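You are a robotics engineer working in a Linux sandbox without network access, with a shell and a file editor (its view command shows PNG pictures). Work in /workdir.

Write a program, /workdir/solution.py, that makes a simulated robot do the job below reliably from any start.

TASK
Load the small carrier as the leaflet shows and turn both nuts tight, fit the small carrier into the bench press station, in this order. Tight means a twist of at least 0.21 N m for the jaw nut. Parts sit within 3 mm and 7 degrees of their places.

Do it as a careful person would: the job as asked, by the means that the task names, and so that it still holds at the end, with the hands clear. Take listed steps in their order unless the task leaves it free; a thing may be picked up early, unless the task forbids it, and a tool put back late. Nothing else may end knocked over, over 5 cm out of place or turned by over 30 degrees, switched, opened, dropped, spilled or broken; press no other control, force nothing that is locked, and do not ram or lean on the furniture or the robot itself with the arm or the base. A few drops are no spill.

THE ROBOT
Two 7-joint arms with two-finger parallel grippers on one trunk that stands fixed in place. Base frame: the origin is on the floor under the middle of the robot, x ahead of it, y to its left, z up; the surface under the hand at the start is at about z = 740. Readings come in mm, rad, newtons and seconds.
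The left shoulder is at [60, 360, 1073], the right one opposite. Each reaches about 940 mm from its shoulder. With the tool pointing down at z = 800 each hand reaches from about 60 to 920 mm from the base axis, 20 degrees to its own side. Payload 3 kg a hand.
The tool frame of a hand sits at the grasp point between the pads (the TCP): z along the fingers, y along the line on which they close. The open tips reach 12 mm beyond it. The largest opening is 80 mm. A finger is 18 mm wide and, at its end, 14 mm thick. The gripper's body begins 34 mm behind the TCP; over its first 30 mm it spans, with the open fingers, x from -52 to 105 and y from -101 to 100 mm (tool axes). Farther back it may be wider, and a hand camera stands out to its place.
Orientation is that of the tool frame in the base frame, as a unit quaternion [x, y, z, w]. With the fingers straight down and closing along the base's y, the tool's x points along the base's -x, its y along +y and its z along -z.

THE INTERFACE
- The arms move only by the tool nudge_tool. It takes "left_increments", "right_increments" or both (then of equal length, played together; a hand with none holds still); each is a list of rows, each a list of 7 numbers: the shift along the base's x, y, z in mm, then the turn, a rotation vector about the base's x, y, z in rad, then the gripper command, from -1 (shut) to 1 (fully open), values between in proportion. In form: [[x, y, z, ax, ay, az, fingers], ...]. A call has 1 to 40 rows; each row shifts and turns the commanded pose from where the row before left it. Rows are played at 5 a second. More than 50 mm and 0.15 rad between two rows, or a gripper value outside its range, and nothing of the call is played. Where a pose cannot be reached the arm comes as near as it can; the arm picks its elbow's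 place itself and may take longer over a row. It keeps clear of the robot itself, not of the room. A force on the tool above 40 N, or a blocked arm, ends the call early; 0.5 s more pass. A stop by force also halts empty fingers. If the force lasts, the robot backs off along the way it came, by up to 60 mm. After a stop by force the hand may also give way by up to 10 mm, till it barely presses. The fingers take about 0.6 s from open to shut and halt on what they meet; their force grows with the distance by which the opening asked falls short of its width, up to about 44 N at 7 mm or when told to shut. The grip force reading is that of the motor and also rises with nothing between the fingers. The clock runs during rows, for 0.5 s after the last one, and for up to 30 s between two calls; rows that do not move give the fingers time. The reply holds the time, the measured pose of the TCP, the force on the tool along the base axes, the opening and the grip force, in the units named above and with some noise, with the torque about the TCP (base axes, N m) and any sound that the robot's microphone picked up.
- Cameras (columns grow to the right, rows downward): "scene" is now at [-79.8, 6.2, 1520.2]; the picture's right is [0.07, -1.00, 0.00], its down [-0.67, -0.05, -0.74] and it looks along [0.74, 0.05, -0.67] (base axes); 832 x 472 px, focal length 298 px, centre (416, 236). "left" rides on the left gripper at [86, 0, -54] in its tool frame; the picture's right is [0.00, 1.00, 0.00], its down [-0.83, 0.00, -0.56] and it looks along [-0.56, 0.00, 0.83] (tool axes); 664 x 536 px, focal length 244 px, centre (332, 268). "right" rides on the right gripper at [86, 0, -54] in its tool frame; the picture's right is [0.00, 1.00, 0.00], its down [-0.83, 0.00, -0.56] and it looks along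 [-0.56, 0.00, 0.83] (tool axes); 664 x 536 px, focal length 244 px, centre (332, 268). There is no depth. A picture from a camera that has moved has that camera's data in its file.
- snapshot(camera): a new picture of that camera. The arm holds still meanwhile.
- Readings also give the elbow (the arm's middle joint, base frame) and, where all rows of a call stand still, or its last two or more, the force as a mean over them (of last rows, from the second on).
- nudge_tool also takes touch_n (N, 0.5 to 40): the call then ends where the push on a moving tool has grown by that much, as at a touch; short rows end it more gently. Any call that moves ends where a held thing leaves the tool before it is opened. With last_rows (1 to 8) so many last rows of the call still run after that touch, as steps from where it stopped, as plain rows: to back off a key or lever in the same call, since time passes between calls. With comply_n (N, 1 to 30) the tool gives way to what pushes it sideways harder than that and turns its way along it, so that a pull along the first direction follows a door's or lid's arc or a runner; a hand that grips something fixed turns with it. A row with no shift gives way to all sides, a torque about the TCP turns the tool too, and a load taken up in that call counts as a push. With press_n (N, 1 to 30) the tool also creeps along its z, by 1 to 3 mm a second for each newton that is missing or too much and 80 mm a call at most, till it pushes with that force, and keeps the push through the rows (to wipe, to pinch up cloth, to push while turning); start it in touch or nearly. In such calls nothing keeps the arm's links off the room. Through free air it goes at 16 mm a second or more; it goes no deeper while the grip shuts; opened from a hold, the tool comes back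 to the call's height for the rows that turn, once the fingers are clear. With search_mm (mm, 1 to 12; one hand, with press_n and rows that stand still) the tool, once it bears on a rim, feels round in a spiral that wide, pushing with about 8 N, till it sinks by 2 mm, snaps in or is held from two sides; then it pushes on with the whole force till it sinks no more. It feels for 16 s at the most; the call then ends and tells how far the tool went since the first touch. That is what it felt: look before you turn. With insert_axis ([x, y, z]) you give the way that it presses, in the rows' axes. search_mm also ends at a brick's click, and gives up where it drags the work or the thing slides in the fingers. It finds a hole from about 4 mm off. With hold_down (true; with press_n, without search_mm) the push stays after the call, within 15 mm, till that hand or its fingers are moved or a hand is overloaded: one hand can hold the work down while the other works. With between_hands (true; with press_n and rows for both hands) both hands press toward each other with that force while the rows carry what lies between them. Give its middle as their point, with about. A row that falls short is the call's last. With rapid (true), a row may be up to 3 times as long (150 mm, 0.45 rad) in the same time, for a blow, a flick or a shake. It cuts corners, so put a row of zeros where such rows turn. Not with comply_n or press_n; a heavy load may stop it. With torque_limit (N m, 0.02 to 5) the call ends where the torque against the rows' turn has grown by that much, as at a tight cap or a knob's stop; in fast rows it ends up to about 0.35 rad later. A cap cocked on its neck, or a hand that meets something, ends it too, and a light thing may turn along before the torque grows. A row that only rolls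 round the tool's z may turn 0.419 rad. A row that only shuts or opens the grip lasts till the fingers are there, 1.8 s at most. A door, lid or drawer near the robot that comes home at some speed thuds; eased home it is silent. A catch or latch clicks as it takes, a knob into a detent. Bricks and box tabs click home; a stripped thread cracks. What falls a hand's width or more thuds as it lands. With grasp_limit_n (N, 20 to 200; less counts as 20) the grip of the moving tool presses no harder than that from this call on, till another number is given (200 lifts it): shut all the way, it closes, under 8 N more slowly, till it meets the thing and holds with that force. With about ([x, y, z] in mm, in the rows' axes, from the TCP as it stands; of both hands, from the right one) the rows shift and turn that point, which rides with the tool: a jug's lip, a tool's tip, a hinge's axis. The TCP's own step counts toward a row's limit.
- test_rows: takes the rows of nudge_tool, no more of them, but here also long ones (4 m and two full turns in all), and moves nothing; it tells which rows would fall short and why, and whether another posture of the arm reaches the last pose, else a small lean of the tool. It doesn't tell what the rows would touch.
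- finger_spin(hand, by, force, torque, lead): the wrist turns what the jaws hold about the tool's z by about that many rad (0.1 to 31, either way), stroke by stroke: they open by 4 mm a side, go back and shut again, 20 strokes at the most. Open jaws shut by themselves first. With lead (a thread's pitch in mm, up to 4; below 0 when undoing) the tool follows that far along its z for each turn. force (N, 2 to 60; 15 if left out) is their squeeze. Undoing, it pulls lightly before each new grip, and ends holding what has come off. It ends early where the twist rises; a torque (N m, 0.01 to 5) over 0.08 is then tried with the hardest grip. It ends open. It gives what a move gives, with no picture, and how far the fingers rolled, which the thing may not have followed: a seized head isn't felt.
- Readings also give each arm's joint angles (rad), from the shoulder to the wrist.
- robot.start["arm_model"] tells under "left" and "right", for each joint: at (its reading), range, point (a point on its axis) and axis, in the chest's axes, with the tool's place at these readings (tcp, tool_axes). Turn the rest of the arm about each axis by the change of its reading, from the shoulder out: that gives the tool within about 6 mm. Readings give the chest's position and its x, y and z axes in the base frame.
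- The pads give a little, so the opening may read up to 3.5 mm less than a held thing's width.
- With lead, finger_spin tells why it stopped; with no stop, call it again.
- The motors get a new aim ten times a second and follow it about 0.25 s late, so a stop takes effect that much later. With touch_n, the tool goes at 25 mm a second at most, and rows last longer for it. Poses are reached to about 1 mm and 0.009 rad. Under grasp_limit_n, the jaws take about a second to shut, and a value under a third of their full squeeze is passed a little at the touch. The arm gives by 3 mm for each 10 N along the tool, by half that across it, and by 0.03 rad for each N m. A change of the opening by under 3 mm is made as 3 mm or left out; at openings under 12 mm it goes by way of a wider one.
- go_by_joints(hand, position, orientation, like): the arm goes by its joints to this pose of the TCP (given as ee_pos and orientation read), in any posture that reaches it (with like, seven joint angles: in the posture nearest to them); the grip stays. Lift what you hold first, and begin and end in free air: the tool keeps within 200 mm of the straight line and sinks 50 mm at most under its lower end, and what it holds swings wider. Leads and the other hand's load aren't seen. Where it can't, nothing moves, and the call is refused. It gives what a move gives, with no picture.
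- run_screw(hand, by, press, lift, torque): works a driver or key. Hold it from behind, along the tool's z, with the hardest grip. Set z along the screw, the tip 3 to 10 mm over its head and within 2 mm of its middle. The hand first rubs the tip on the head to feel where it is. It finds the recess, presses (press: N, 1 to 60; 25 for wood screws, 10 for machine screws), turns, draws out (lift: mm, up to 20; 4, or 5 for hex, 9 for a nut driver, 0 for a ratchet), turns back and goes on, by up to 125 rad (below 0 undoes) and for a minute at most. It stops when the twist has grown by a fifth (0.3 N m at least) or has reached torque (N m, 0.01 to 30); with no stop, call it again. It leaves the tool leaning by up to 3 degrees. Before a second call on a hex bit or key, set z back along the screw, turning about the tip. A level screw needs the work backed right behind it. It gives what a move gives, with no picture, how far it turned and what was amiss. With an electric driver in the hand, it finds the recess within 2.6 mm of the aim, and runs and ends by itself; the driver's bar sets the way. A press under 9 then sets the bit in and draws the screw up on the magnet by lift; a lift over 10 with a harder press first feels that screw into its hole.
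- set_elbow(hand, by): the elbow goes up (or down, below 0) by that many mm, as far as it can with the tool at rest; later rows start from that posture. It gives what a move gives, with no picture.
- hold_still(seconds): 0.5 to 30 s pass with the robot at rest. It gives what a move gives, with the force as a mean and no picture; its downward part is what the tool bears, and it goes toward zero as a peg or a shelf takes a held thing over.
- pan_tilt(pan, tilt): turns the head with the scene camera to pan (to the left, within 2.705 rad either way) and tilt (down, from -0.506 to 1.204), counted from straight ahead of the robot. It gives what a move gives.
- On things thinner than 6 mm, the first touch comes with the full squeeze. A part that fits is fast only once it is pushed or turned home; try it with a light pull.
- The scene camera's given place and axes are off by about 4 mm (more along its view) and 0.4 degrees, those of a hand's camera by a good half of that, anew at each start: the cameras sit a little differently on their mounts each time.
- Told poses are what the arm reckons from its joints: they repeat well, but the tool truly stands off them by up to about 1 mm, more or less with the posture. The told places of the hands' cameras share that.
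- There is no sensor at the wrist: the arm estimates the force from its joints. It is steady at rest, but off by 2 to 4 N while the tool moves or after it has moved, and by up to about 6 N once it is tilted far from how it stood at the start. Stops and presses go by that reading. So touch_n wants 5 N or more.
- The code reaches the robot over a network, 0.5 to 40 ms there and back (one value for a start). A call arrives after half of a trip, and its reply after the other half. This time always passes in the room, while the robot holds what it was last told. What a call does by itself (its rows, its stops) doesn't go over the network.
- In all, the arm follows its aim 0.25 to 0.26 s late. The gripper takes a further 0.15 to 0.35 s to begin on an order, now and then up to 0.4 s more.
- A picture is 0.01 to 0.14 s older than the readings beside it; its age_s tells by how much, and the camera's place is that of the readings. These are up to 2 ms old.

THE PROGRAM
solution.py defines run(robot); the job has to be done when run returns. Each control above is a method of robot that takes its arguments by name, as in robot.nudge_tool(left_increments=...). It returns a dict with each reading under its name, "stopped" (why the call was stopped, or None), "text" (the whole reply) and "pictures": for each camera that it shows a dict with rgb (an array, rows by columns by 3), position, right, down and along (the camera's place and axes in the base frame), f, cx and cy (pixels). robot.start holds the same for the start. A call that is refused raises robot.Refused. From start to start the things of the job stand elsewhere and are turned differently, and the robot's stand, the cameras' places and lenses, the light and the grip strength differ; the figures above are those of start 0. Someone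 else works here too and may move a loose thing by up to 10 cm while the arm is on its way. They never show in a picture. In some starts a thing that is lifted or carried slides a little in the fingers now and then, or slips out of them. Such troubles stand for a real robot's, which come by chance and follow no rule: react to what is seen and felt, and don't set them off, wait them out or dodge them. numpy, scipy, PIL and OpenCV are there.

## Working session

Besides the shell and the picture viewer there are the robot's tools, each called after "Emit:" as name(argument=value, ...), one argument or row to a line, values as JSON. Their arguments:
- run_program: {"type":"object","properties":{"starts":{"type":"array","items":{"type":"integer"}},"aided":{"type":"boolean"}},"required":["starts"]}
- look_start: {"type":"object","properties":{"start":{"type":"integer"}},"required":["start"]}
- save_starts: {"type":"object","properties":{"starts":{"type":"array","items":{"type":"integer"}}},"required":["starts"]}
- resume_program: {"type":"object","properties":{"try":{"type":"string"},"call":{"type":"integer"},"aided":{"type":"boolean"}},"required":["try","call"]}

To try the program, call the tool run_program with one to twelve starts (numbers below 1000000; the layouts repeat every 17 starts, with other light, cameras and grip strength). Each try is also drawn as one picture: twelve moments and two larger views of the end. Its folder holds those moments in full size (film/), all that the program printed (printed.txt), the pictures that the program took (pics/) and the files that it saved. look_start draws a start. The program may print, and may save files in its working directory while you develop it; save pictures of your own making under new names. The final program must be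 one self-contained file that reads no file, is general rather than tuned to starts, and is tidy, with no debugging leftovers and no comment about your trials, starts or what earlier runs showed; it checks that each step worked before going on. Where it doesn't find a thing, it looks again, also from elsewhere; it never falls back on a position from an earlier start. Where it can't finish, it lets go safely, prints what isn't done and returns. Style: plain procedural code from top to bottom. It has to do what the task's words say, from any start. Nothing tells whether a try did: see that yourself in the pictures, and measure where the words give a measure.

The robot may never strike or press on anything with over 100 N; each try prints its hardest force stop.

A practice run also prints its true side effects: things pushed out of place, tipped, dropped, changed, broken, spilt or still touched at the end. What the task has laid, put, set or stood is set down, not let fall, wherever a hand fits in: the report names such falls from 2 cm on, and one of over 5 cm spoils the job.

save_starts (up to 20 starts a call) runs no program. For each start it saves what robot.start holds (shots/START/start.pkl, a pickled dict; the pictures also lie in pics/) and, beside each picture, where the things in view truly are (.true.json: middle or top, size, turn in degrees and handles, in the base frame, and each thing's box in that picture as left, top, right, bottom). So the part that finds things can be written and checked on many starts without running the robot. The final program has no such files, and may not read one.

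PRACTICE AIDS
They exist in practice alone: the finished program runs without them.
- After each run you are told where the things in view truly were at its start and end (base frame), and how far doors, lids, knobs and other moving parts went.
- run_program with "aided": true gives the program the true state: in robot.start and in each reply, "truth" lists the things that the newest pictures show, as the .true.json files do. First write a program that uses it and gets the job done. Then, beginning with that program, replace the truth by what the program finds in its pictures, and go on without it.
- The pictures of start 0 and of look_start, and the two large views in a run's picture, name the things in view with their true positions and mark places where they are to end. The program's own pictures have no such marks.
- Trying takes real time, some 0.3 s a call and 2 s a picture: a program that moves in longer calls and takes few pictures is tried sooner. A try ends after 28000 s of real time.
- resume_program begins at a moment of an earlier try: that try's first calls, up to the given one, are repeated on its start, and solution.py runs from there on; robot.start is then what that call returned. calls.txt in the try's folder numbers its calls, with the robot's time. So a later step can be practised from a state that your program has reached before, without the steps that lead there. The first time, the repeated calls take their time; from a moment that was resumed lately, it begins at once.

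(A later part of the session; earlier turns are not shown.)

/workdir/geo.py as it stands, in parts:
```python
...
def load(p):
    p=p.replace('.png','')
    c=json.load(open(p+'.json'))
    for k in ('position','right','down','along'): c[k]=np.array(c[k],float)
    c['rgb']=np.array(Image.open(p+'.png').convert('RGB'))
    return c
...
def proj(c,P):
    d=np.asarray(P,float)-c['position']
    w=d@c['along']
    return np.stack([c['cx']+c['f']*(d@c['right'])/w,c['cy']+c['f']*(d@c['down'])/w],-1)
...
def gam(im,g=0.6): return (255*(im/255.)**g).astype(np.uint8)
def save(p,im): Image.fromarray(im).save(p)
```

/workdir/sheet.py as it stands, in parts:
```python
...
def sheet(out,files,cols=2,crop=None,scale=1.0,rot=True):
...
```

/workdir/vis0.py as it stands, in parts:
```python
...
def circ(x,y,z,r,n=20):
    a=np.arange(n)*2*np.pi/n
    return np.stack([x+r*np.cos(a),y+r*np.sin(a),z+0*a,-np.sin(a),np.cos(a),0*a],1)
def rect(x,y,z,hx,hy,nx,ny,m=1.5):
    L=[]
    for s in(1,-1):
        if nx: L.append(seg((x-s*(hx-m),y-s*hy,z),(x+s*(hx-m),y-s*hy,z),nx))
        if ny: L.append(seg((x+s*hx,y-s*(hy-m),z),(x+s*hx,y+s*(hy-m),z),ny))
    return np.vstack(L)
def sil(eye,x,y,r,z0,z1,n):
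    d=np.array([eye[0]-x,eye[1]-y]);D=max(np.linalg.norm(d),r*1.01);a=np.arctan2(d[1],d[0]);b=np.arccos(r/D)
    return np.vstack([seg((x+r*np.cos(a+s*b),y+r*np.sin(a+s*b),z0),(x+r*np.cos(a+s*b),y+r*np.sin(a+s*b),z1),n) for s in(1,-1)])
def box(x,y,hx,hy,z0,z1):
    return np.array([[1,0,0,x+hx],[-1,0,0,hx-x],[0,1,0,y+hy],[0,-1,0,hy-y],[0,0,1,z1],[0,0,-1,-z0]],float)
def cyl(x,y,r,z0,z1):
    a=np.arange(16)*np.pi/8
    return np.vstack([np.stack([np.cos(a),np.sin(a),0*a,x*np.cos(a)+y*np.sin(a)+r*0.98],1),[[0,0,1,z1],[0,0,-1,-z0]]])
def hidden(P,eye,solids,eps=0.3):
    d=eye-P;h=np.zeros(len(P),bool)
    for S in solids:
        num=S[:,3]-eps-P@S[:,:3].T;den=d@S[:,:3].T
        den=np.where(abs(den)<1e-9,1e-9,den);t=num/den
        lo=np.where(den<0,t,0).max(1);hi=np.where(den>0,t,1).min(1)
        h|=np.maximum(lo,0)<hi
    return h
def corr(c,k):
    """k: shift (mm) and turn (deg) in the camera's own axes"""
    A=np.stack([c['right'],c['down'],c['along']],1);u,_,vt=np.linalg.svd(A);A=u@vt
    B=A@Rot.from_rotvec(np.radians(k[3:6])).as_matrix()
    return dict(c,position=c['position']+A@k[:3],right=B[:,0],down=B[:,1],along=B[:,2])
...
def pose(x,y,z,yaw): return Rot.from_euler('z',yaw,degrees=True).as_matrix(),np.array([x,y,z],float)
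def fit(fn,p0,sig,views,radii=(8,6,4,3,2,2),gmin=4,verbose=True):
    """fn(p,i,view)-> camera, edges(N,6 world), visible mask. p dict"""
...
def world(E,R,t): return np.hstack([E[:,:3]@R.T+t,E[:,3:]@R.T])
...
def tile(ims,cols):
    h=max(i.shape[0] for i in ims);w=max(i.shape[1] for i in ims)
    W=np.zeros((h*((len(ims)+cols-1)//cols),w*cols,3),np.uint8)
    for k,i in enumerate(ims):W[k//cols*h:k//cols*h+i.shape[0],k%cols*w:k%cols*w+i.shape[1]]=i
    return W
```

```bash
cd /workdir && ls && cat geo.py vis0.py devlib.py m_car.py
```

```text
devlib.py
e1.py
e2.py
e3.py
e4.py
e5.py
geo.py
m_car.py
m_jaw.py
pics
runs
sheet.py
shots
solution.py
start0
summ.py
vis0.py
import numpy as np, json, pickle
from PIL import Image
def load(p):
    p=p.replace('.png','')
    c=json.load(open(p+'.json'))
    for k in ('position','right','down','along'): c[k]=np.array(c[k],float)
    c['rgb']=np.array(Image.open(p+'.png').convert('RGB'))
    return c
def ray(c,u,v):
    d=c['along']+c['right']*(u-c['cx'])/c['f']+c['down']*(v-c['cy'])/c['f']
    return d/np.linalg.norm(d)
def onz(c,u,v,z):
    d=ray(c,u,v); return c['position']+d*(z-c['position'][2])/d[2]
def onx(c,u,v,x):
    d=ray(c,u,v); return c['position']+d*(x-c['position'][0])/d[0]
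def proj(c,P):
    d=np.asarray(P,float)-c['position']
    w=d@c['along']
    return np.stack([c['cx']+c['f']*(d@c['right'])/w,c['cy']+c['f']*(d@c['down'])/w],-1)
def tri(obs):
    A=np.zeros((3,3));b=np.zeros(3)
    for c,u,v in obs:
        d=ray(c,u,v);M=np.eye(3)-np.outer(d,d);A+=M;b+=M@c['position']
    return np.linalg.solve(A,b)
import cv2
def ortho(c,org,yaw,z,ext,res=0.2,grid=10):
    """top view in the frame at org with x along yaw; picture up = +x, left = +y. ext=(x0,x1,y0,y1)"""
    x0,x1,y0,y1=ext
    xs=np.arange(x1,x0,-res); ys=np.arange(y1,y0,-res)
    X,Y=np.meshgrid(xs,ys,indexing='ij')
    a=np.radians(yaw)
    P=np.stack([org[0]+X*np.cos(a)-Y*np.sin(a),org[1]+X*np.sin(a)+Y*np.cos(a),np.full_like(X,z)],-1)
    uv=(proj(c,P)-0.5).astype(np.float32)
    im=cv2.remap(c['rgb'],uv[...,0],uv[...,1],cv2.INTER_CUBIC)
    if grid:
        for x in range(int(np.ceil(x0/grid))*grid,int(x1)+1,grid):
            for y in range(int(np.ceil(y0/grid))*grid,int(y1)+1,grid):
                cv2.circle(im,(int(round((y1-y)/res)),int(round((x1-x)/res))),1,(0,255,0),-1)
            cv2.putText(im,str(x),(0,int((x1-x)/res)+4),0,0.35,(255,255,0),1)
        for y in range(int(np.ceil(y0/grid))*grid,int(y1)+1,grid):
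            cv2.putText(im,str(y),(int((y1-y)/res)-8,10),0,0.35,(255,255,0),1)
    return im
def vortho(c,org,yaw,ext,res=0.2,grid=10):
    """vertical plane through org, horizontal axis along yaw. ext=(s0,s1,z0,z1)"""
    s0,s1,z0,z1=ext
    Z,Sx=np.meshgrid(np.arange(z1,z0,-res),np.arange(s0,s1,res),indexing='ij')
    a=np.radians(yaw)
    P=np.stack([org[0]+Sx*np.cos(a),org[1]+Sx*np.sin(a),Z],-1)
    uv=(proj(c,P)-0.5).astype(np.float32)
    im=cv2.remap(c['rgb'],uv[...,0],uv[...,1],cv2.INTER_CUBIC)
    for z in range(int(np.ceil(z0/grid))*grid,int(z1)+1,grid):
        for s in range(int(np.ceil(s0/grid))*grid,int(s1)+1,grid):
            cv2.circle(im,(int(round((s-s0)/res)),int(round((z1-z)/res))),1,(0,255,0),-1)
        cv2.putText(im,str(z),(0,int((z1-z)/res)+4),0,0.35,(255,255,0),1)
    for s in range(int(np.ceil(s0/grid))*grid,int(s1)+1,grid):
        cv2.putText(im,str(s),(int((s-s0)/res)-8,10),0,0.35,(255,255,0),1)
    return im
def gam(im,g=0.6): return (255*(im/255.)**g).astype(np.uint8)
def save(p,im): Image.fromarray(im).save(p)
import numpy as np, cv2
from scipy.spatial.transform import Rotation as Rot
from scipy.ndimage import gaussian_filter1d
from geo import *
np.set_printoptions(precision=2,suppress=True,linewidth=170)
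def seg(a,b,n):
    a,b=np.array(a,float),np.array(b,float); s=(np.arange(n)+0.5)[:,None]/n
    return np.hstack([a+s*(b-a),np.tile((b-a)/np.linalg.norm(b-a),(n,1))])
def circ(x,y,z,r,n=20):
    a=np.arange(n)*2*np.pi/n
    return np.stack([x+r*np.cos(a),y+r*np.sin(a),z+0*a,-np.sin(a),np.cos(a),0*a],1)
def rect(x,y,z,hx,hy,nx,ny,m=1.5):
    L=[]
    for s in(1,-1):
        if nx: L.append(seg((x-s*(hx-m),y-s*hy,z),(x+s*(hx-m),y-s*hy,z),nx))
        if ny: L.append(seg((x+s*hx,y-s*(hy-m),z),(x+s*hx,y+s*(hy-m),z),ny))
    return np.vstack(L)
def sil(eye,x,y,r,z0,z1,n):
    d=np.array([eye[0]-x,eye[1]-y]);D=max(np.linalg.norm(d),r*1.01);a=np.arctan2(d[1],d[0]);b=np.arccos(r/D)
    return np.vstack([seg((x+r*np.cos(a+s*b),y+r*np.sin(a+s*b),z0),(x+r*np.cos(a+s*b),y+r*np.sin(a+s*b),z1),n) for s in(1,-1)])
def box(x,y,hx,hy,z0,z1):
    return np.array([[1,0,0,x+hx],[-1,0,0,hx-x],[0,1,0,y+hy],[0,-1,0,hy-y],[0,0,1,z1],[0,0,-1,-z0]],float)
def cyl(x,y,r,z0,z1):
    a=np.arange(16)*np.pi/8
    return np.vstack([np.stack([np.cos(a),np.sin(a),0*a,x*np.cos(a)+y*np.sin(a)+r*0.98],1),[[0,0,1,z1],[0,0,-1,-z0]]])
def hidden(P,eye,solids,eps=0.3):
    d=eye-P;h=np.zeros(len(P),bool)
    for S in solids:
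        num=S[:,3]-eps-P@S[:,:3].T;den=d@S[:,:3].T
        den=np.where(abs(den)<1e-9,1e-9,den);t=num/den
        lo=np.where(den<0,t,0).max(1);hi=np.where(den>0,t,1).min(1)
        h|=np.maximum(lo,0)<hi
    return h
def corr(c,k):
    """k: shift (mm) and turn (deg) in the camera's own axes"""
    A=np.stack([c['right'],c['down'],c['along']],1);u,_,vt=np.linalg.svd(A);A=u@vt
    B=A@Rot.from_rotvec(np.radians(k[3:6])).as_matrix()
    return dict(c,position=c['position']+A@k[:3],right=B[:,0],down=B[:,1],along=B[:,2])
FM=np.ones((536,664),np.uint8)
for s in(1,-1):
    cv2.fillPoly(FM,[np.array([(332+s*a,b) for a,b in[(84,325),(140,325),(158,352),(232,408),(260,460),(140,460),(150,425),(120,396),(84,396)]],np.int32)],0)
FM[448:]=0
def edges(c,uv,n,R):
    if 'f32' not in c: c['f32']=c['rgb'].astype(np.float32)
    s=np.arange(-R-2,R+2.01,0.5);t=np.stack([-n[:,1],n[:,0]],1)
    prof=0
    for o in(-1,0,1):
        q=(uv[:,None]+s[None,:,None]*n[:,None]+o*t[:,None]-0.5).astype(np.float32)
        prof=prof+cv2.remap(c['f32'],q[...,0],q[...,1],cv2.INTER_CUBIC,borderMode=cv2.BORDER_REPLICATE)/3
    g=np.linalg.norm(gaussian_filter1d(prof,1.0,axis=1,order=1),axis=2)*2
    pk=(g[:,1:-1]>=g[:,:-2])&(g[:,1:-1]>g[:,2:])&(abs(s[1:-1])<=R)
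    sc=np.where(pk,np.sqrt(g[:,1:-1])*np.exp(-0.5*(s[1:-1]/(0.7*R))**2),0)
    i=sc.argmax(1)+1;k=np.arange(len(uv))
    a,b,d=g[k,i-1],g[k,i],g[k,i+1]
    off=s[i]+0.5*np.clip(0.5*(a-d)/np.minimum(a-2*b+d,-1e-6),-1,1)
    return off,np.where(sc.max(1)>0,b,0)
def pose(x,y,z,yaw): return Rot.from_euler('z',yaw,degrees=True).as_matrix(),np.array([x,y,z],float)
def fit(fn,p0,sig,views,radii=(8,6,4,3,2,2),gmin=4,verbose=True):
    """fn(p,i,view)-> camera, edges(N,6 world), visible mask. p dict"""
    keys=[k for k in sig];p=dict(p0);mu=np.array([p0[k] for k in keys]);sg=np.array([sig[k] for k in keys],float)
    for R in radii:
        H=np.diag(1/sg**2);b=(mu-np.array([p[k] for k in keys]))/sg**2;st=[];dbg=[]
        for i,v in enumerate(views):
            c,E,vis=fn(p,i,v,True);uv=proj(c,E[:,:3]);t=proj(c,E[:,:3]+0.1*E[:,3:])-uv;t/=np.linalg.norm(t,axis=1)[:,None]+1e-12
            n=np.stack([t[:,1],-t[:,0]],1);ui=np.clip(uv.astype(int),0,[663,535])
            vis=vis&(uv[:,0]>4)&(uv[:,0]<660)&(uv[:,1]>4)&(v.get('mask',FM)[ui[:,1],ui[:,0]]>0)&((E[:,:3]-c['position'])@c['along']>10)
            if vis.sum()==0: st.append((0,0,0));dbg.append(None);continue
            off,g=edges(v,uv[vis],n[vis],R)
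            J=[]
            for k in keys:
                if '@' in k and int(k.split('@')[1])!=i: J.append(np.zeros(vis.sum()));continue
                c2,E2,_=fn(dict(p,**{k:p[k]+0.01}),i,v,False);J.append(((proj(c2,E2[vis,:3])-uv[vis])*n[vis]).sum(1)/0.01)
            J=np.array(J).T;s=max(0.3,R/5) if R>2 else 0.3
            w=(g>gmin)*np.minimum(g/12,1)/(1+(off/s/1.5)**2)**2/0.4**2
            H+=J.T@(J*w[:,None]);b+=J.T@(w*off)
            good=(g>gmin)&(abs(off)<1);st.append((int(vis.sum()),round(good.mean(),2),round(float(np.sqrt(np.mean(off[good]**2))),2)));dbg.append((uv[vis],n[vis],off,good))
        d=np.linalg.solve(H,b)
        for k,x in zip(keys,d):p[k]+=x
    sd=np.sqrt(np.diag(np.linalg.inv(H)))
    if verbose:
        print(' '.join(f'{k}={p[k]:.2f}({s:.2f})' for k,s in zip(keys,sd) if '@' not in k));print([(a,float(b),c) for a,b,c in st])
    return p,dbg
def world(E,R,t): return np.hstack([E[:,:3]@R.T+t,E[:,3:]@R.T])
def draw(v,d,scale=3,pad=15):
    uv,n,off,good=d;x0,y0=np.maximum(uv.min(0).astype(int)-pad,0);x1,y1=uv.max(0).astype(int)+pad
    im=cv2.resize(gam(v['rgb'][y0:y1,x0:x1],0.7),None,fx=scale,fy=scale,interpolation=cv2.INTER_CUBIC)
    for a,g in zip(uv,good): cv2.circle(im,tuple(np.round((a-[x0,y0])*scale-0.5).astype(int).tolist()),1,(0,255,0) if g else (255,0,0),-1)
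    return im[::-1,::-1]
def tile(ims,cols):
    h=max(i.shape[0] for i in ims);w=max(i.shape[1] for i in ims)
    W=np.zeros((h*((len(ims)+cols-1)//cols),w*cols,3),np.uint8)
    for k,i in enumerate(ims):W[k//cols*h:k//cols*h+i.shape[0],k%cols*w:k%cols*w+i.shape[1]]=i
    return W
import numpy as np, time, json
from scipy.spatial.transform import Rotation as Rot
np.set_printoptions(precision=2,suppress=True,linewidth=160)
DOWN=np.array([[-1.,0,0],[0,1,0],[0,0,-1]])
class S: pass
def init(robot):
    S.robot=robot; S.r=robot.start; S.g={h:min(1,robot.start[h+'_grip_width']/40-1) for h in('left','right')}
    S.cmd={h:(pos(h),rot(h)) for h in('left','right')}; S.q=False
def pos(h): return np.array(S.r[h+'_ee_pos'])
def rot(h): return Rot.from_quat(S.r[h+'_orientation']).as_matrix()
def Rz(d): return Rot.from_euler('z',d,degrees=True).as_matrix()
def Ry(d): return Rot.from_euler('y',d,degrees=True).as_matrix()
def Rx(d): return Rot.from_euler('x',d,degrees=True).as_matrix()
def show(h,tag=''):
    r=S.r
    if not S.q or r['stopped']: print(tag,h,'t',r['t'],'p',pos(h),'ypr',Rot.from_matrix(rot(h)@DOWN.T).as_euler('ZYX',degrees=True),'F',r[h+'_ft_force'],'T',r[h+'_ft_torque'],'w',r[h+'_grip_width'],r[h+'_gripper_force'],'stop',r['stopped'])
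def nudge(h,rows,**k):
    S.r=S.robot.nudge_tool(**{h+'_increments':[[float(x) for x in r] for r in rows]},**k)
    p,R=S.cmd[h]
    for r in rows: p=p+np.array(r[:3]);R=Rot.from_rotvec(r[3:6]).as_matrix()@R
    S.cmd[h]=(p,R)
    if S.r['stopped'] or np.linalg.norm(p-pos(h))>5 or 'press_n' in k: S.cmd[h]=(pos(h),rot(h))
    return S.r
def mkrows(h,p,R=None,step=40,astep=0.13,g=None):
    p0,R0=S.cmd[h]
    d=np.asarray(p,float)-p0
    w=np.zeros(3) if R is None else Rot.from_matrix(R@R0.T).as_rotvec()
    n=int(max(1,np.ceil(np.linalg.norm(d)/step),np.ceil(np.linalg.norm(w)/astep)))
    if g is not None: S.g[h]=g
    return [[*(d/n),*(w/n),S.g[h]]]*n
def go(h,p,R=None,step=40,astep=0.13,g=None,tag='go',**k):
    rows=mkrows(h,p,R,step,astep,g)
    for i in range(0,len(rows),39):
        nudge(h,rows[i:i+39]+[[0]*6+[S.g[h]]],**k)
        if S.r['stopped']: break
    show(h,tag)
    return S.r
CAM=np.array([86.,0,-54])
def camgo(h,c,R,**k): return go(h,np.asarray(c,float)-R@CAM,R,**k)
def snap(c):
    S.robot.hold_still(seconds=0.5)
    S.r=S.robot.snapshot(camera=c); return S.r['pictures'][c]
def lookat(h,tgt,dist,yaw,pitch,**k):
    R=Rz(yaw)@Ry(34-pitch)@DOWN
    al=R@np.array([-0.56,0,0.83]); al/=np.linalg.norm(al)
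    camgo(h,np.asarray(tgt,float)-al*dist,R,**k)
    return snap(h)
def truth(name):
    return [t for t in S.r.get('truth',[]) if t['name']==name]
from vis0 import *
D='runs/004_start2/pics/'
views=[load(D+n+'_left') for n in '003 006 008 010 013 015 017 020 022 024 027'.split()]
p0=dict(x=732,y=93,z=740,yaw=-0.5,hx=54,hy=80,zt=10,hole=32,hr=6.4,sy=66,sr=4,sz=98,slx=44.5,slhx=2.9,slhy=25.4,cz=18,chx=9,chy=32,bx=-72,bhy=16,bz=38,hw=14,hz=37,k0=0,k1=0,k2=0,k3=0,k4=0,k5=0,f=0,cap0=-147,cap1=-153,capw=22,capz=46)
sig={k:3 for k in p0};sig.update(k3=.3,k4=.3,k5=.3,z=0.01,hy=0.01,f=0.01)
for i in range(len(views)):
    for a in'xyz':p0[f'{a}@{i}']=0;sig[f'{a}@{i}']=0.4
    for a in'abc':p0[f'{a}@{i}']=0;sig[f'{a}@{i}']=0.06
def fn(p,i,v,wv):
    c=corr(v,np.array([p['k%d'%j] for j in range(6)]));c=corr(c,np.array([p[f'{a}@{i}'] for a in'xyzabc']));c['f']=c['f']+p['f']
    R,t=pose(p['x'],p['y'],p['z'],p['yaw']);eye=R.T@(c['position']-t)
    E=[rect(0,0,p['zt'],p['hx'],p['hy'],20,30,5),rect(0,0,0,p['hx'],p['hy'],20,30,5)]
    S=[box(0,0,p['hx'],p['hy'],0,p['zt']),box((p['bx']-p['hx'])/2,0,(-p['bx']-p['hx'])/2,p['bhy'],0,p['bz']),box(-110,0,38,p['hw'],9,p['hz']),box(-150,0,3,22,0,46)]
    for s in(1,-1):
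        E+=[circ(0,s*p['hole'],p['zt'],p['hr']),rect(s*p['slx'],0,p['cz'],p['slhx'],p['slhy'],2,14),rect(s*p['slx'],0,p['cz'],p['chx'],p['chy'],4,14),sil(eye,0,s*p['sy'],p['sr'],20,p['sz']-20,12),circ(0,s*p['sy'],p['sz'],p['sr']-0.6,12)]
        S+=[box(s*p['slx'],0,p['chx'],p['chy'],0,p['cz']),cyl(0,s*p['sy'],p['sr'],0,p['sz']-0.6)]
    E+=[rect((p['bx']-p['hx'])/2,0,p['bz'],(-p['bx']-p['hx'])/2,p['bhy'],4,8)]
    E=np.vstack(E)
    return c,world(E,R,t),~hidden(E[:,:3],eye,S) if wv else None
p,dbg=fit(fn,p0,sig,views,radii=(5,4,4,3,3,2,2,2,2))
for i in range(len(views)):print(np.array([p[f'{a}@{i}'] for a in'xyzabc']))
save('pics/f1.png',tile([draw(v,d,2.5) for v,d in zip(views,dbg)],4))
```

```bash
cd /workdir && cat e5.py sheet.py && ls runs runs/007_start1 runs/007_start1/pics && cat shots/0/pics/000_scene.true.json | head -c 3500
```

```text
def run(robot):
    init(robot); S.q=True
    T=robot.start['truth']
    t=truth('small carrier')[0]; a=t['yaw']+90
    C=np.array(t['centre'])+Rz(a)@[49.5,0,0]; C[2]=752
    np.save('C.npy',np.r_[C,a])
    go('right',[500,-350,1050])
    for dist,yaw,pitch in ((230,0,34),(200,0,50),(230,-60,20),(220,-90,45),(230,-135,30),(230,-180,34),(230,-90,10),(230,0,10),(230,60,34)):
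        lookat('left',C,dist,yaw,pitch)
    go('left',[600,400,1000],DOWN)
    C[1]-=10
    for dist,yaw,pitch in ((240,30,40),(200,30,50),(240,0,40),(240,70,38),(260,-30,42)):
        lookat('right',C,dist,yaw,pitch)
import sys
from PIL import Image, ImageDraw
def sheet(out,files,cols=2,crop=None,scale=1.0,rot=True):
    ims=[]
    for f in files:
        im=Image.open(f).convert('RGB')
        if crop: im=im.crop(crop)
        if rot and 'scene' not in f and 'film' not in f: im=im.rotate(180)
        im=im.resize((int(im.width*scale),int(im.height*scale)),Image.LANCZOS)
        ImageDraw.Draw(im).text((3,3),f.split('/')[-1],fill=(255,255,0))
        ims.append(im)
    w=max(i.width for i in ims);h=max(i.height for i in ims)
    W=Image.new('RGB',(cols*w,h*((len(ims)+cols-1)//cols)))
    for k,im in enumerate(ims): W.paste(im,((k%cols)*w,(k//cols)*h))
    W.save(out)
runs:
002_start6
003_start2
004_start2
005_start2
006_start0
006_start1
006_start10
006_start11
006_start12
006_start3
006_start4
006_start5
006_start6
006_start7
006_start8
006_start9
007_start1
007_start12
007_start13
007_start14
007_start3
007_start4

runs/007_start1:
C.npy
calls.txt
film
film.png
pics
printed.txt
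solution.py

runs/007_start1/pics:
000_left.json
000_left.png
000_right.json
000_right.png
000_scene.json
000_scene.png
005_left.json
005_left.png
008_left.json
008_left.png
012_left.json
012_left.png
015_left.json
015_left.png
019_left.json
019_left.png
022_left.json
022_left.png
026_left.json
026_left.png
030_left.json
030_left.png
033_left.json
033_left.png
038_right.json
038_right.png
042_right.json
042_right.png
045_right.json
045_right.png
049_right.json
049_right.png
053_right.json
053_right.png
{"time_s": 0.0, "things": [{"name": "small carrier", "centre": [701.0, 57.0, 789.0], "size": [160.0, 207.0, 98.0], "yaw": -58.0, "tilt": 0, "foot_top_z": [740.0, 838.0], "handles": [[650.0, 25.0, 763.0]], "box": [387, 218, 438, 272]}, {"name": "carrier dowel", "centre": [657.0, 482.0, 757.0], "size": [12.0, 12.0, 26.0], "yaw": -95.0, "tilt": 0, "foot_top_z": [744.0, 770.0]}, {"name": "side plate", "centre": [715.0, 452.0, 767.0], "size": [50.0, 5.0, 46.0], "yaw": -95.0, "tilt": 0, "foot_top_z": [744.0, 790.0], "box": [306, 234, 320, 242]}, {"name": "carrier dowel", "centre": [654.0, 437.0, 757.0], "size": [12.0, 12.0, 26.0], "yaw": -95.0, "tilt": 0, "foot_top_z": [744.0, 770.0]}, {"name": "side plate", "centre": [707.0, 352.0, 767.0], "size": [50.0, 5.0, 46.0], "yaw": -95.0, "tilt": 0, "foot_top_z": [744.0, 790.0], "box": [332, 235, 346, 245]}, {"name": "nylon pad", "centre": [811.0, 332.0, 758.0], "size": [96.0, 52.0, 8.0], "yaw": -95.0, "tilt": 0, "foot_top_z": [754.0, 762.0], "box": [338, 219, 365, 231]}, {"name": "finned head", "centre": [821.0, 456.0, 781.0], "size": [96.0, 78.0, 54.0], "yaw": -95.0, "tilt": 0, "foot_top_z": [754.0, 808.0], "box": [305, 217, 336, 230]}, {"name": "clamp jaw", "centre": [803.0, -202.0, 763.0], "size": [160.0, 36.0, 10.0], "yaw": -89.0,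 "tilt": 0, "foot_top_z": [758.0, 768.0], "box": [466, 228, 509, 238]}, {"name": "short guide", "centre": [675.0, -137.0, 764.0], "size": [12.0, 12.0, 40.0], "yaw": -89.0, "tilt": 0, "foot_top_z": [744.0, 784.0]}, {"name": "guide drift", "centre": [676.0, -225.0, 761.0], "size": [16.0, 16.0, 33.0], "yaw": -89.0, "tilt": 0, "foot_top_z": [745.0, 778.0], "box": [495, 253, 501, 260]}, {"name": "short guide", "centre": [675.0, -181.0, 764.0], "size": [12.0, 12.0, 40.0], "yaw": -89.0, "tilt": 0, "foot_top_z": [744.0, 784.0]}, {"name": "guide drift", "centre": [676.0, -269.0, 761.0], "size": [16.0, 16.0, 33.0], "yaw": -89.0, "tilt": 0, "foot_top_z": [745.0, 778.0]}, {"name": "jaw nut", "centre": [735.0, -162.0, 765.0], "size": [30.0, 30.0, 15.0], "yaw": -89.0, "tilt": 0, "foot_top_z": [758.0, 773.0], "box": [474, 240, 483, 247]}, {"name": "jaw nut", "centre": [736.0, -242.0, 765.0], "size": [30.0, 30.0, 15.0], "yaw": -89.0, "tilt": 0, "foot_top_z": [758.0, 773.0], "box": [496, 241, 505, 248]}, {"name": "bench press station", "top": [910.0, 90.0, 770.0], "size": [164.0, 211.0], "yaw": -90.0}, {"name": "jaw board", "centre": [741.0, -202.0, 752.0], "size": [190.0, 190.0, 24.0], "yaw": -89.0, "tilt": 0, "foot_top_z": [740.0, 764.0], "box": [462, 227, 520, 269]}]}
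```

```bash
cd /workdir && python -c "
from sheet import *
import glob
f=sorted(glob.glob('runs/007_start1/pics/0[0-9][0-9]_[lr]*.png'))
print(f)
sheet('pics/a.png',[f[i] for i in (2,3,5,11)],2,scale=0.9)
" && ls runs/006_start1/pics | head -80
```

```text
['runs/007_start1/pics/000_left.png', 'runs/007_start1/pics/000_right.png', 'runs/007_start1/pics/005_left.png', 'runs/007_start1/pics/008_left.png', 'runs/007_start1/pics/012_left.png', 'runs/007_start1/pics/015_left.png', 'runs/007_start1/pics/019_left.png', 'runs/007_start1/pics/022_left.png', 'runs/007_start1/pics/026_left.png', 'runs/007_start1/pics/030_left.png', 'runs/007_start1/pics/033_left.png', 'runs/007_start1/pics/038_right.png', 'runs/007_start1/pics/042_right.png', 'runs/007_start1/pics/045_right.png', 'runs/007_start1/pics/049_right.png', 'runs/007_start1/pics/053_right.png']
000_left.json
000_left.png
000_right.json
000_right.png
000_scene.json
000_scene.png
002_right.json
002_right.png
004_left.json
004_left.png
007_left.json
007_left.png
008_scene.json
008_scene.png
011_left.json
011_left.png
016_left.json
016_left.png
021_left.json
021_left.png
026_left.json
026_left.png
030_left.json
030_left.png
035_left.json
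035_left.png
040_left.json
040_left.png
046_right.json
046_right.png
051_right.json
051_right.png
056_right.json
056_right.png
061_right.json
061_right.png
066_right.json
066_right.png
070_right.json
070_right.png
075_right.json
075_right.png
```

View /workdir/pics/a.png

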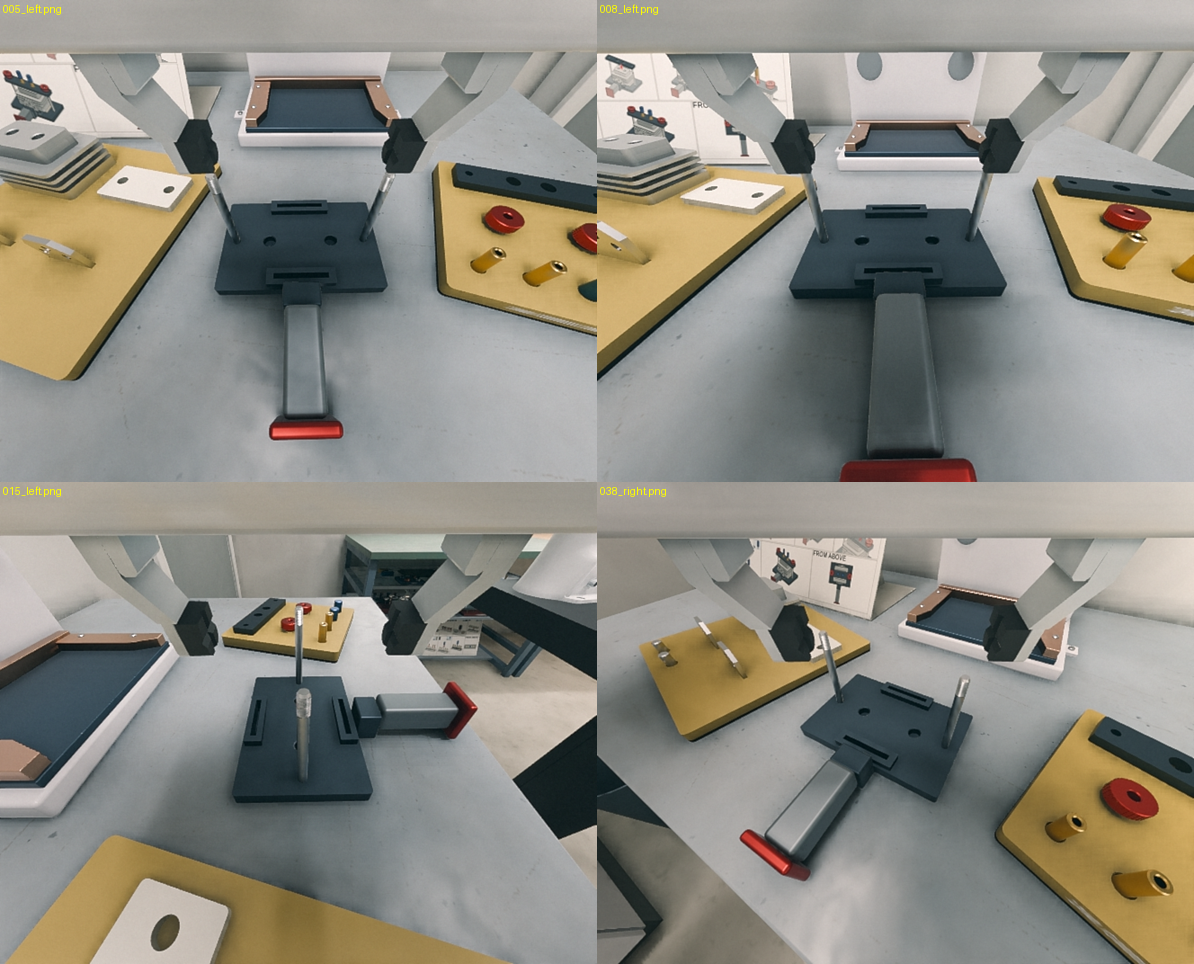

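View /workdir/start0/pics/000_scene.png

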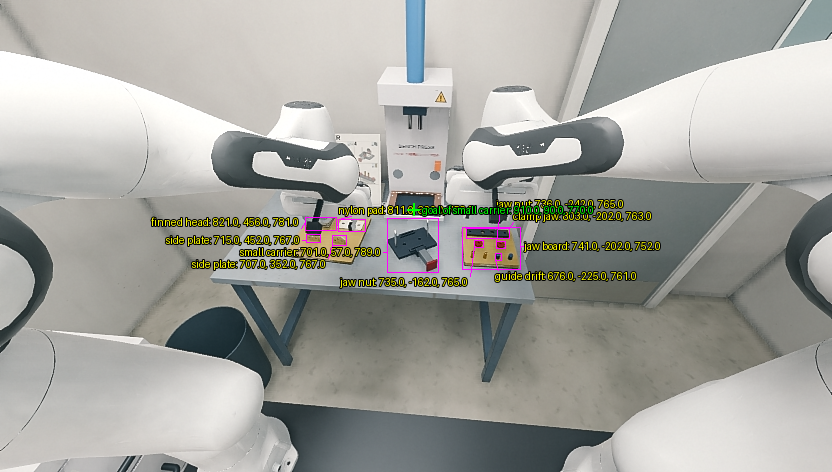

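```bash
cd /workdir && cat > m_cal.py <<'EOF'
from vis0 import *
import glob,sys,pickle
out={}
for st in (1,3,4,12,13,14):
  D=f'runs/007_start{st}/'
  C=np.load(D+'C.npy')
  for h in('left','right'):
    views=[load(f) for f in sorted(glob.glob(D+f'pics/0[0-9][0-9]_{h}.png'))[1:]]
    p0=dict(x=C[0],y=C[1],z=740,yaw=C[3],hx=54,hy=80,zt=12,hole=32,hr=6.5,sy=66,sr=4,sz=98,slx=43.5,slhx=2.8,slhy=25.4,cz=19,chx=8,chy=32,bx=-74,bhy=15,bz=30,k0=0,k1=0,k2=0,k3=0,k4=0,k5=0,f=0)
    sig=dict(x=2,y=2,z=1,yaw=1,k0=2,k1=2,k2=3,k3=.3,k4=.3,k5=.3,f=float(sys.argv[1]))
    if h=='left': sig.update({k:1 for k in 'hx zt hole hr sy sr sz slx slhx slhy cz chx chy'.split()})
    for i in range(len(views)):
        for a in'xyz':p0[f'{a}@{i}']=0;sig[f'{a}@{i}']=0.3
        for a in'abc':p0[f'{a}@{i}']=0;sig[f'{a}@{i}']=0.05
    def fn(p,i,v,wv):
        c=corr(v,np.array([p['k%d'%j] for j in range(6)]));c=corr(c,np.array([p[f'{a}@{i}'] for a in'xyzabc']));c['f']=c['f']+p['f']
        R,t=pose(p['x'],p['y'],p['z'],p['yaw']);eye=R.T@(c['position']-t)
        E=[rect(0,0,p['zt'],p['hx'],p['hy'],20,30,5),rect(0,0,0,p['hx'],p['hy'],20,30,5)]
        S=[box(0,0,p['hx'],p['hy'],0,p['zt']),box((p['bx']-p['hx'])/2,0,(-p['bx']-p['hx'])/2,p['bhy'],0,p['bz']),box(-110,0,38,13,9,36),box(-150,0,3,22,0,46)]
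        for s in(1,-1):
            E+=[circ(0,s*p['hole'],p['zt'],p['hr']),rect(s*p['slx'],0,p['cz'],p['slhx'],p['slhy'],2,14),rect(s*p['slx'],0,p['cz'],p['chx'],p['chy'],4,14),sil(eye,0,s*p['sy'],p['sr'],20,p['sz']-20,12),circ(0,s*p['sy'],p['sz'],p['sr']-0.6,12)]
            S+=[box(s*p['slx'],0,p['chx'],p['chy'],0,p['cz']),cyl(0,s*p['sy'],p['sr'],0,p['sz']-0.6)]
        E=np.vstack(E)
        return c,world(E,R,t),~hidden(E[:,:3],eye,S) if wv else None
    print(st,h,views[0]['f'],views[0]['cx'],views[0]['cy'],C)
    p,dbg=fit(fn,p0,sig,views,radii=(6,5,4,4,3,3,2,2,2,2))
    print('per view rms',np.array([[p[f'{a}@{i}'] for a in'xyzabc'] for i in range(len(views))]).std(0))
    out[st,h]=p
pickle.dump(out,open('cal.pkl','wb'))
EOF
time python m_cal.py 3 | grep -v '^\[(' ; cat runs/007_start1/pics/005_left.json
```

```text
1 left 244.5 332.0 268.0 [702.49 122.86 752.     1.  ]
x=702.62(0.12) y=122.45(0.13) z=736.28(0.45) yaw=0.83(0.11) k0=1.16(0.25) k1=-0.89(0.28) k2=3.44(0.68) k3=0.55(0.04) k4=-0.08(0.06) k5=0.27(0.10) f=-3.37(0.63) hx=54.13(0.03) zt=13.81(0.20) hole=31.93(0.05) hr=6.53(0.04) sy=65.46(0.06) sr=3.68(0.02) sz=97.89(0.21) slx=44.25(0.03) slhx=2.72(0.03) slhy=25.83(0.10) cz=17.90(0.17) chx=8.24(0.03) chy=32.75(0.06)
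per view rms [0.27 0.33 0.43 0.04 0.03 0.02]
1 right 244.5 332.0 268.0 [702.49 122.86 752.     1.  ]
x=702.51(0.28) y=124.07(0.27) z=740.14(0.85) yaw=1.07(0.23) k0=1.51(0.68) k1=1.43(0.61) k2=1.53(0.77) k3=-0.07(0.04) k4=-0.01(0.15) k5=-0.11(0.17) f=-1.00(0.53)
per view rms [0.07 0.05 0.1  0.02 0.01 0.01]
3 left 244.5 332.0 268.0 [717.38  95.45 752.     4.  ]
x=717.53(0.12) y=95.61(0.13) z=740.09(0.45) yaw=4.01(0.11) k0=1.11(0.25) k1=-1.09(0.28) k2=6.48(0.56) k3=0.01(0.03) k4=0.23(0.06) k5=0.03(0.09) f=0.27(0.54) hx=54.00(0.03) zt=11.64(0.09) hole=32.01(0.04) hr=6.48(0.03) sy=65.94(0.04) sr=3.45(0.02) sz=94.16(0.14) slx=43.52(0.02) slhx=2.51(0.02) slhy=25.20(0.05) cz=18.83(0.09) chx=8.11(0.02) chy=32.04(0.04)
per view rms [0.12 0.1  0.14 0.03 0.02 0.03]
3 right 244.5 332.0 268.0 [717.38  95.45 752.     4.  ]
x=718.32(0.29) y=93.39(0.29) z=740.61(0.85) yaw=3.82(0.23) k0=-1.38(0.71) k1=-0.64(0.64) k2=-2.96(0.90) k3=-0.23(0.05) k4=-0.32(0.16) k5=0.02(0.17) f=1.38(0.76)
per view rms [0.26 0.4  0.45 0.03 0.04 0.02]
4 left 244.5 332.0 268.0 [722.43  47.41 752.    -3.  ]
x=722.97(0.12) y=48.17(0.13) z=740.19(0.46) yaw=-2.95(0.11) k0=0.49(0.25) k1=-1.46(0.29) k2=5.85(0.56) k3=0.14(0.03) k4=-0.30(0.06) k5=0.19(0.09) f=1.30(0.52) hx=53.97(0.03) zt=11.43(0.10) hole=32.01(0.04) hr=6.38(0.03) sy=66.18(0.04) sr=3.70(0.02) sz=93.93(0.14) slx=43.52(0.02) slhx=2.46(0.02) slhy=25.13(0.05) cz=18.66(0.09) chx=8.13(0.02) chy=32.02(0.05)
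per view rms [0.07 0.12 0.06 0.02 0.01 0.02]
4 right 244.5 332.0 268.0 [722.43  47.41 752.    -3.  ]
x=722.52(0.28) y=47.38(0.27) z=740.57(0.85) yaw=-2.65(0.23) k0=0.97(0.67) k1=-1.54(0.61) k2=3.25(0.76) k3=-0.08(0.04) k4=-0.03(0.15) k5=-0.12(0.17) f=0.48(0.52)
per view rms [0.06 0.09 0.07 0.01 0.   0.01]
12 left 244.5 332.0 268.0 [719.23  87.86 752.   -13.  ]
x=720.19(0.12) y=87.56(0.13) z=740.93(0.44) yaw=-12.98(0.10) k0=1.40(0.23) k1=0.27(0.28) k2=4.05(0.54) k3=0.03(0.03) k4=0.09(0.05) k5=0.17(0.09) f=-0.42(0.48) hx=53.99(0.03) zt=11.35(0.10) hole=31.97(0.04) hr=6.28(0.03) sy=66.01(0.05) sr=3.53(0.02) sz=97.69(0.13) slx=43.55(0.02) slhx=2.38(0.02) slhy=25.09(0.05) cz=18.59(0.09) chx=8.16(0.02) chy=32.09(0.05)
per view rms [0.07 0.09 0.15 0.02 0.01 0.01]
12 right 244.5 332.0 268.0 [719.23  87.86 752.   -13.  ]
x=720.26(0.28) y=88.33(0.27) z=740.35(0.84) yaw=-12.87(0.22) k0=-1.80(0.66) k1=-0.03(0.61) k2=5.73(0.74) k3=-0.15(0.04) k4=-0.07(0.15) k5=0.14(0.17) f=-0.04(0.49)
per view rms [0.06 0.03 0.07 0.01 0.01 0.01]
13 left 244.5 332.0 268.0 [701.38  51.45 752.     4.  ]
x=701.68(0.12) y=51.34(0.13) z=740.02(0.44) yaw=4.18(0.10) k0=1.21(0.22) k1=1.91(0.27) k2=0.88(0.53) k3=0.04(0.03) k4=-0.05(0.05) k5=-0.01(0.08) f=0.15(0.44) hx=54.01(0.03) zt=11.79(0.09) hole=31.97(0.04) hr=6.72(0.03) sy=66.07(0.04) sr=3.67(0.02) sz=97.99(0.13) slx=43.52(0.02) slhx=2.63(0.02) slhy=25.32(0.05) cz=18.94(0.09) chx=8.08(0.02) chy=32.03(0.04)
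per view rms [0.07 0.09 0.13 0.02 0.01 0.01]
13 right 244.5 332.0 268.0 [701.38  51.45 752.     4.  ]
x=702.74(0.28) y=51.27(0.28) z=740.22(0.85) yaw=4.10(0.23) k0=-1.13(0.69) k1=0.09(0.62) k2=0.51(0.82) k3=0.06(0.04) k4=0.07(0.16) k5=0.11(0.17) f=-2.68(0.63)
per view rms [0.12 0.03 0.07 0.01 0.   0.01]
14 left 244.5 332.0 268.0 [714.02  50.11 752.    -8.  ]
x=713.87(0.13) y=49.54(0.13) z=740.25(0.45) yaw=-7.99(0.11) k0=2.52(0.25) k1=-1.67(0.29) k2=2.48(0.60) k3=-0.04(0.04) k4=-0.14(0.06) k5=-0.46(0.10) f=-1.04(0.57) hx=54.00(0.03) zt=11.50(0.10) hole=32.04(0.05) hr=6.36(0.03) sy=65.93(0.05) sr=3.47(0.02) sz=95.08(0.16) slx=43.53(0.02) slhx=2.46(0.02) slhy=25.14(0.05) cz=18.69(0.10) chx=8.08(0.03) chy=32.07(0.05)
per view rms [0.26 0.46 0.15 0.06 0.03 0.02]
14 right 244.5 332.0 268.0 [714.02  50.11 752.    -8.  ]
x=713.88(0.28) y=49.43(0.27) z=740.10(0.85) yaw=-7.99(0.23) k0=0.43(0.68) k1=2.12(0.62) k2=-0.08(0.79) k3=0.06(0.04) k4=-0.16(0.16) k5=-0.30(0.17) f=-2.27(0.57)
per view rms [0.04 0.08 0.15 0.02 0.01 0.02]
{"position": [574.8, 123.1, 943.4], "right": [-0.0015, 1.0, 0.0007], "down": [0.8272, 0.0009, 0.5619], "along": [0.5619, 0.0014, -0.8272], "f": 244.5, "cx": 332.0, "cy": 268.0, "age_s": 0.091}
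real	0m25.194s
user	0m46.691s
sys	0m0.336s
```

```bash
cd /workdir && cat > m_fin0.py <<'EOF'
from vis0 import *
import glob,pickle
cal=pickle.load(open('cal.pkl','rb'))
def toolcam(k,f=244.5):
    c=dict(position=np.array([86.,0,-54]),right=np.array([0,1.,0]),down=np.array([-0.829,0,-0.559]),along=np.array([-0.559,0,0.829]),f=f,cx=332.,cy=268.)
    return corr(c,np.array(k))
ims=[]
for st in (13,12):
    p=cal[st,'left'];k=[p['k%d'%j] for j in range(6)]
    V=[load(f)['rgb'].astype(float) for f in sorted(glob.glob(f'runs/007_start{st}/pics/0[0-9][0-9]_left.png'))]
    im=np.median(V,0).astype(np.uint8)
    c=toolcam(k,244.5+p['f'])
    x0,y0,x1,y1=400,315,600,460;s=5
    I=cv2.resize(gam(im[y0:y1,x0:x1],0.55),None,fx=s,fy=s,interpolation=cv2.INTER_CUBIC)
    def pt(P): return tuple(np.round((proj(c,np.array(P,float))-[x0,y0])*s-0.5).astype(int).tolist())
    for x in(9,-9):
        for y in(40,50,54):
            for z in(12,0,-7):
                cv2.circle(I,pt((x,y,z)),2,(255,0,0) if x>0 else (0,255,0),-1)
    ims.append(I)
save('pics/a.png',tile(ims,1))
EOF
python m_fin0.py
```

```text
(no output)
```

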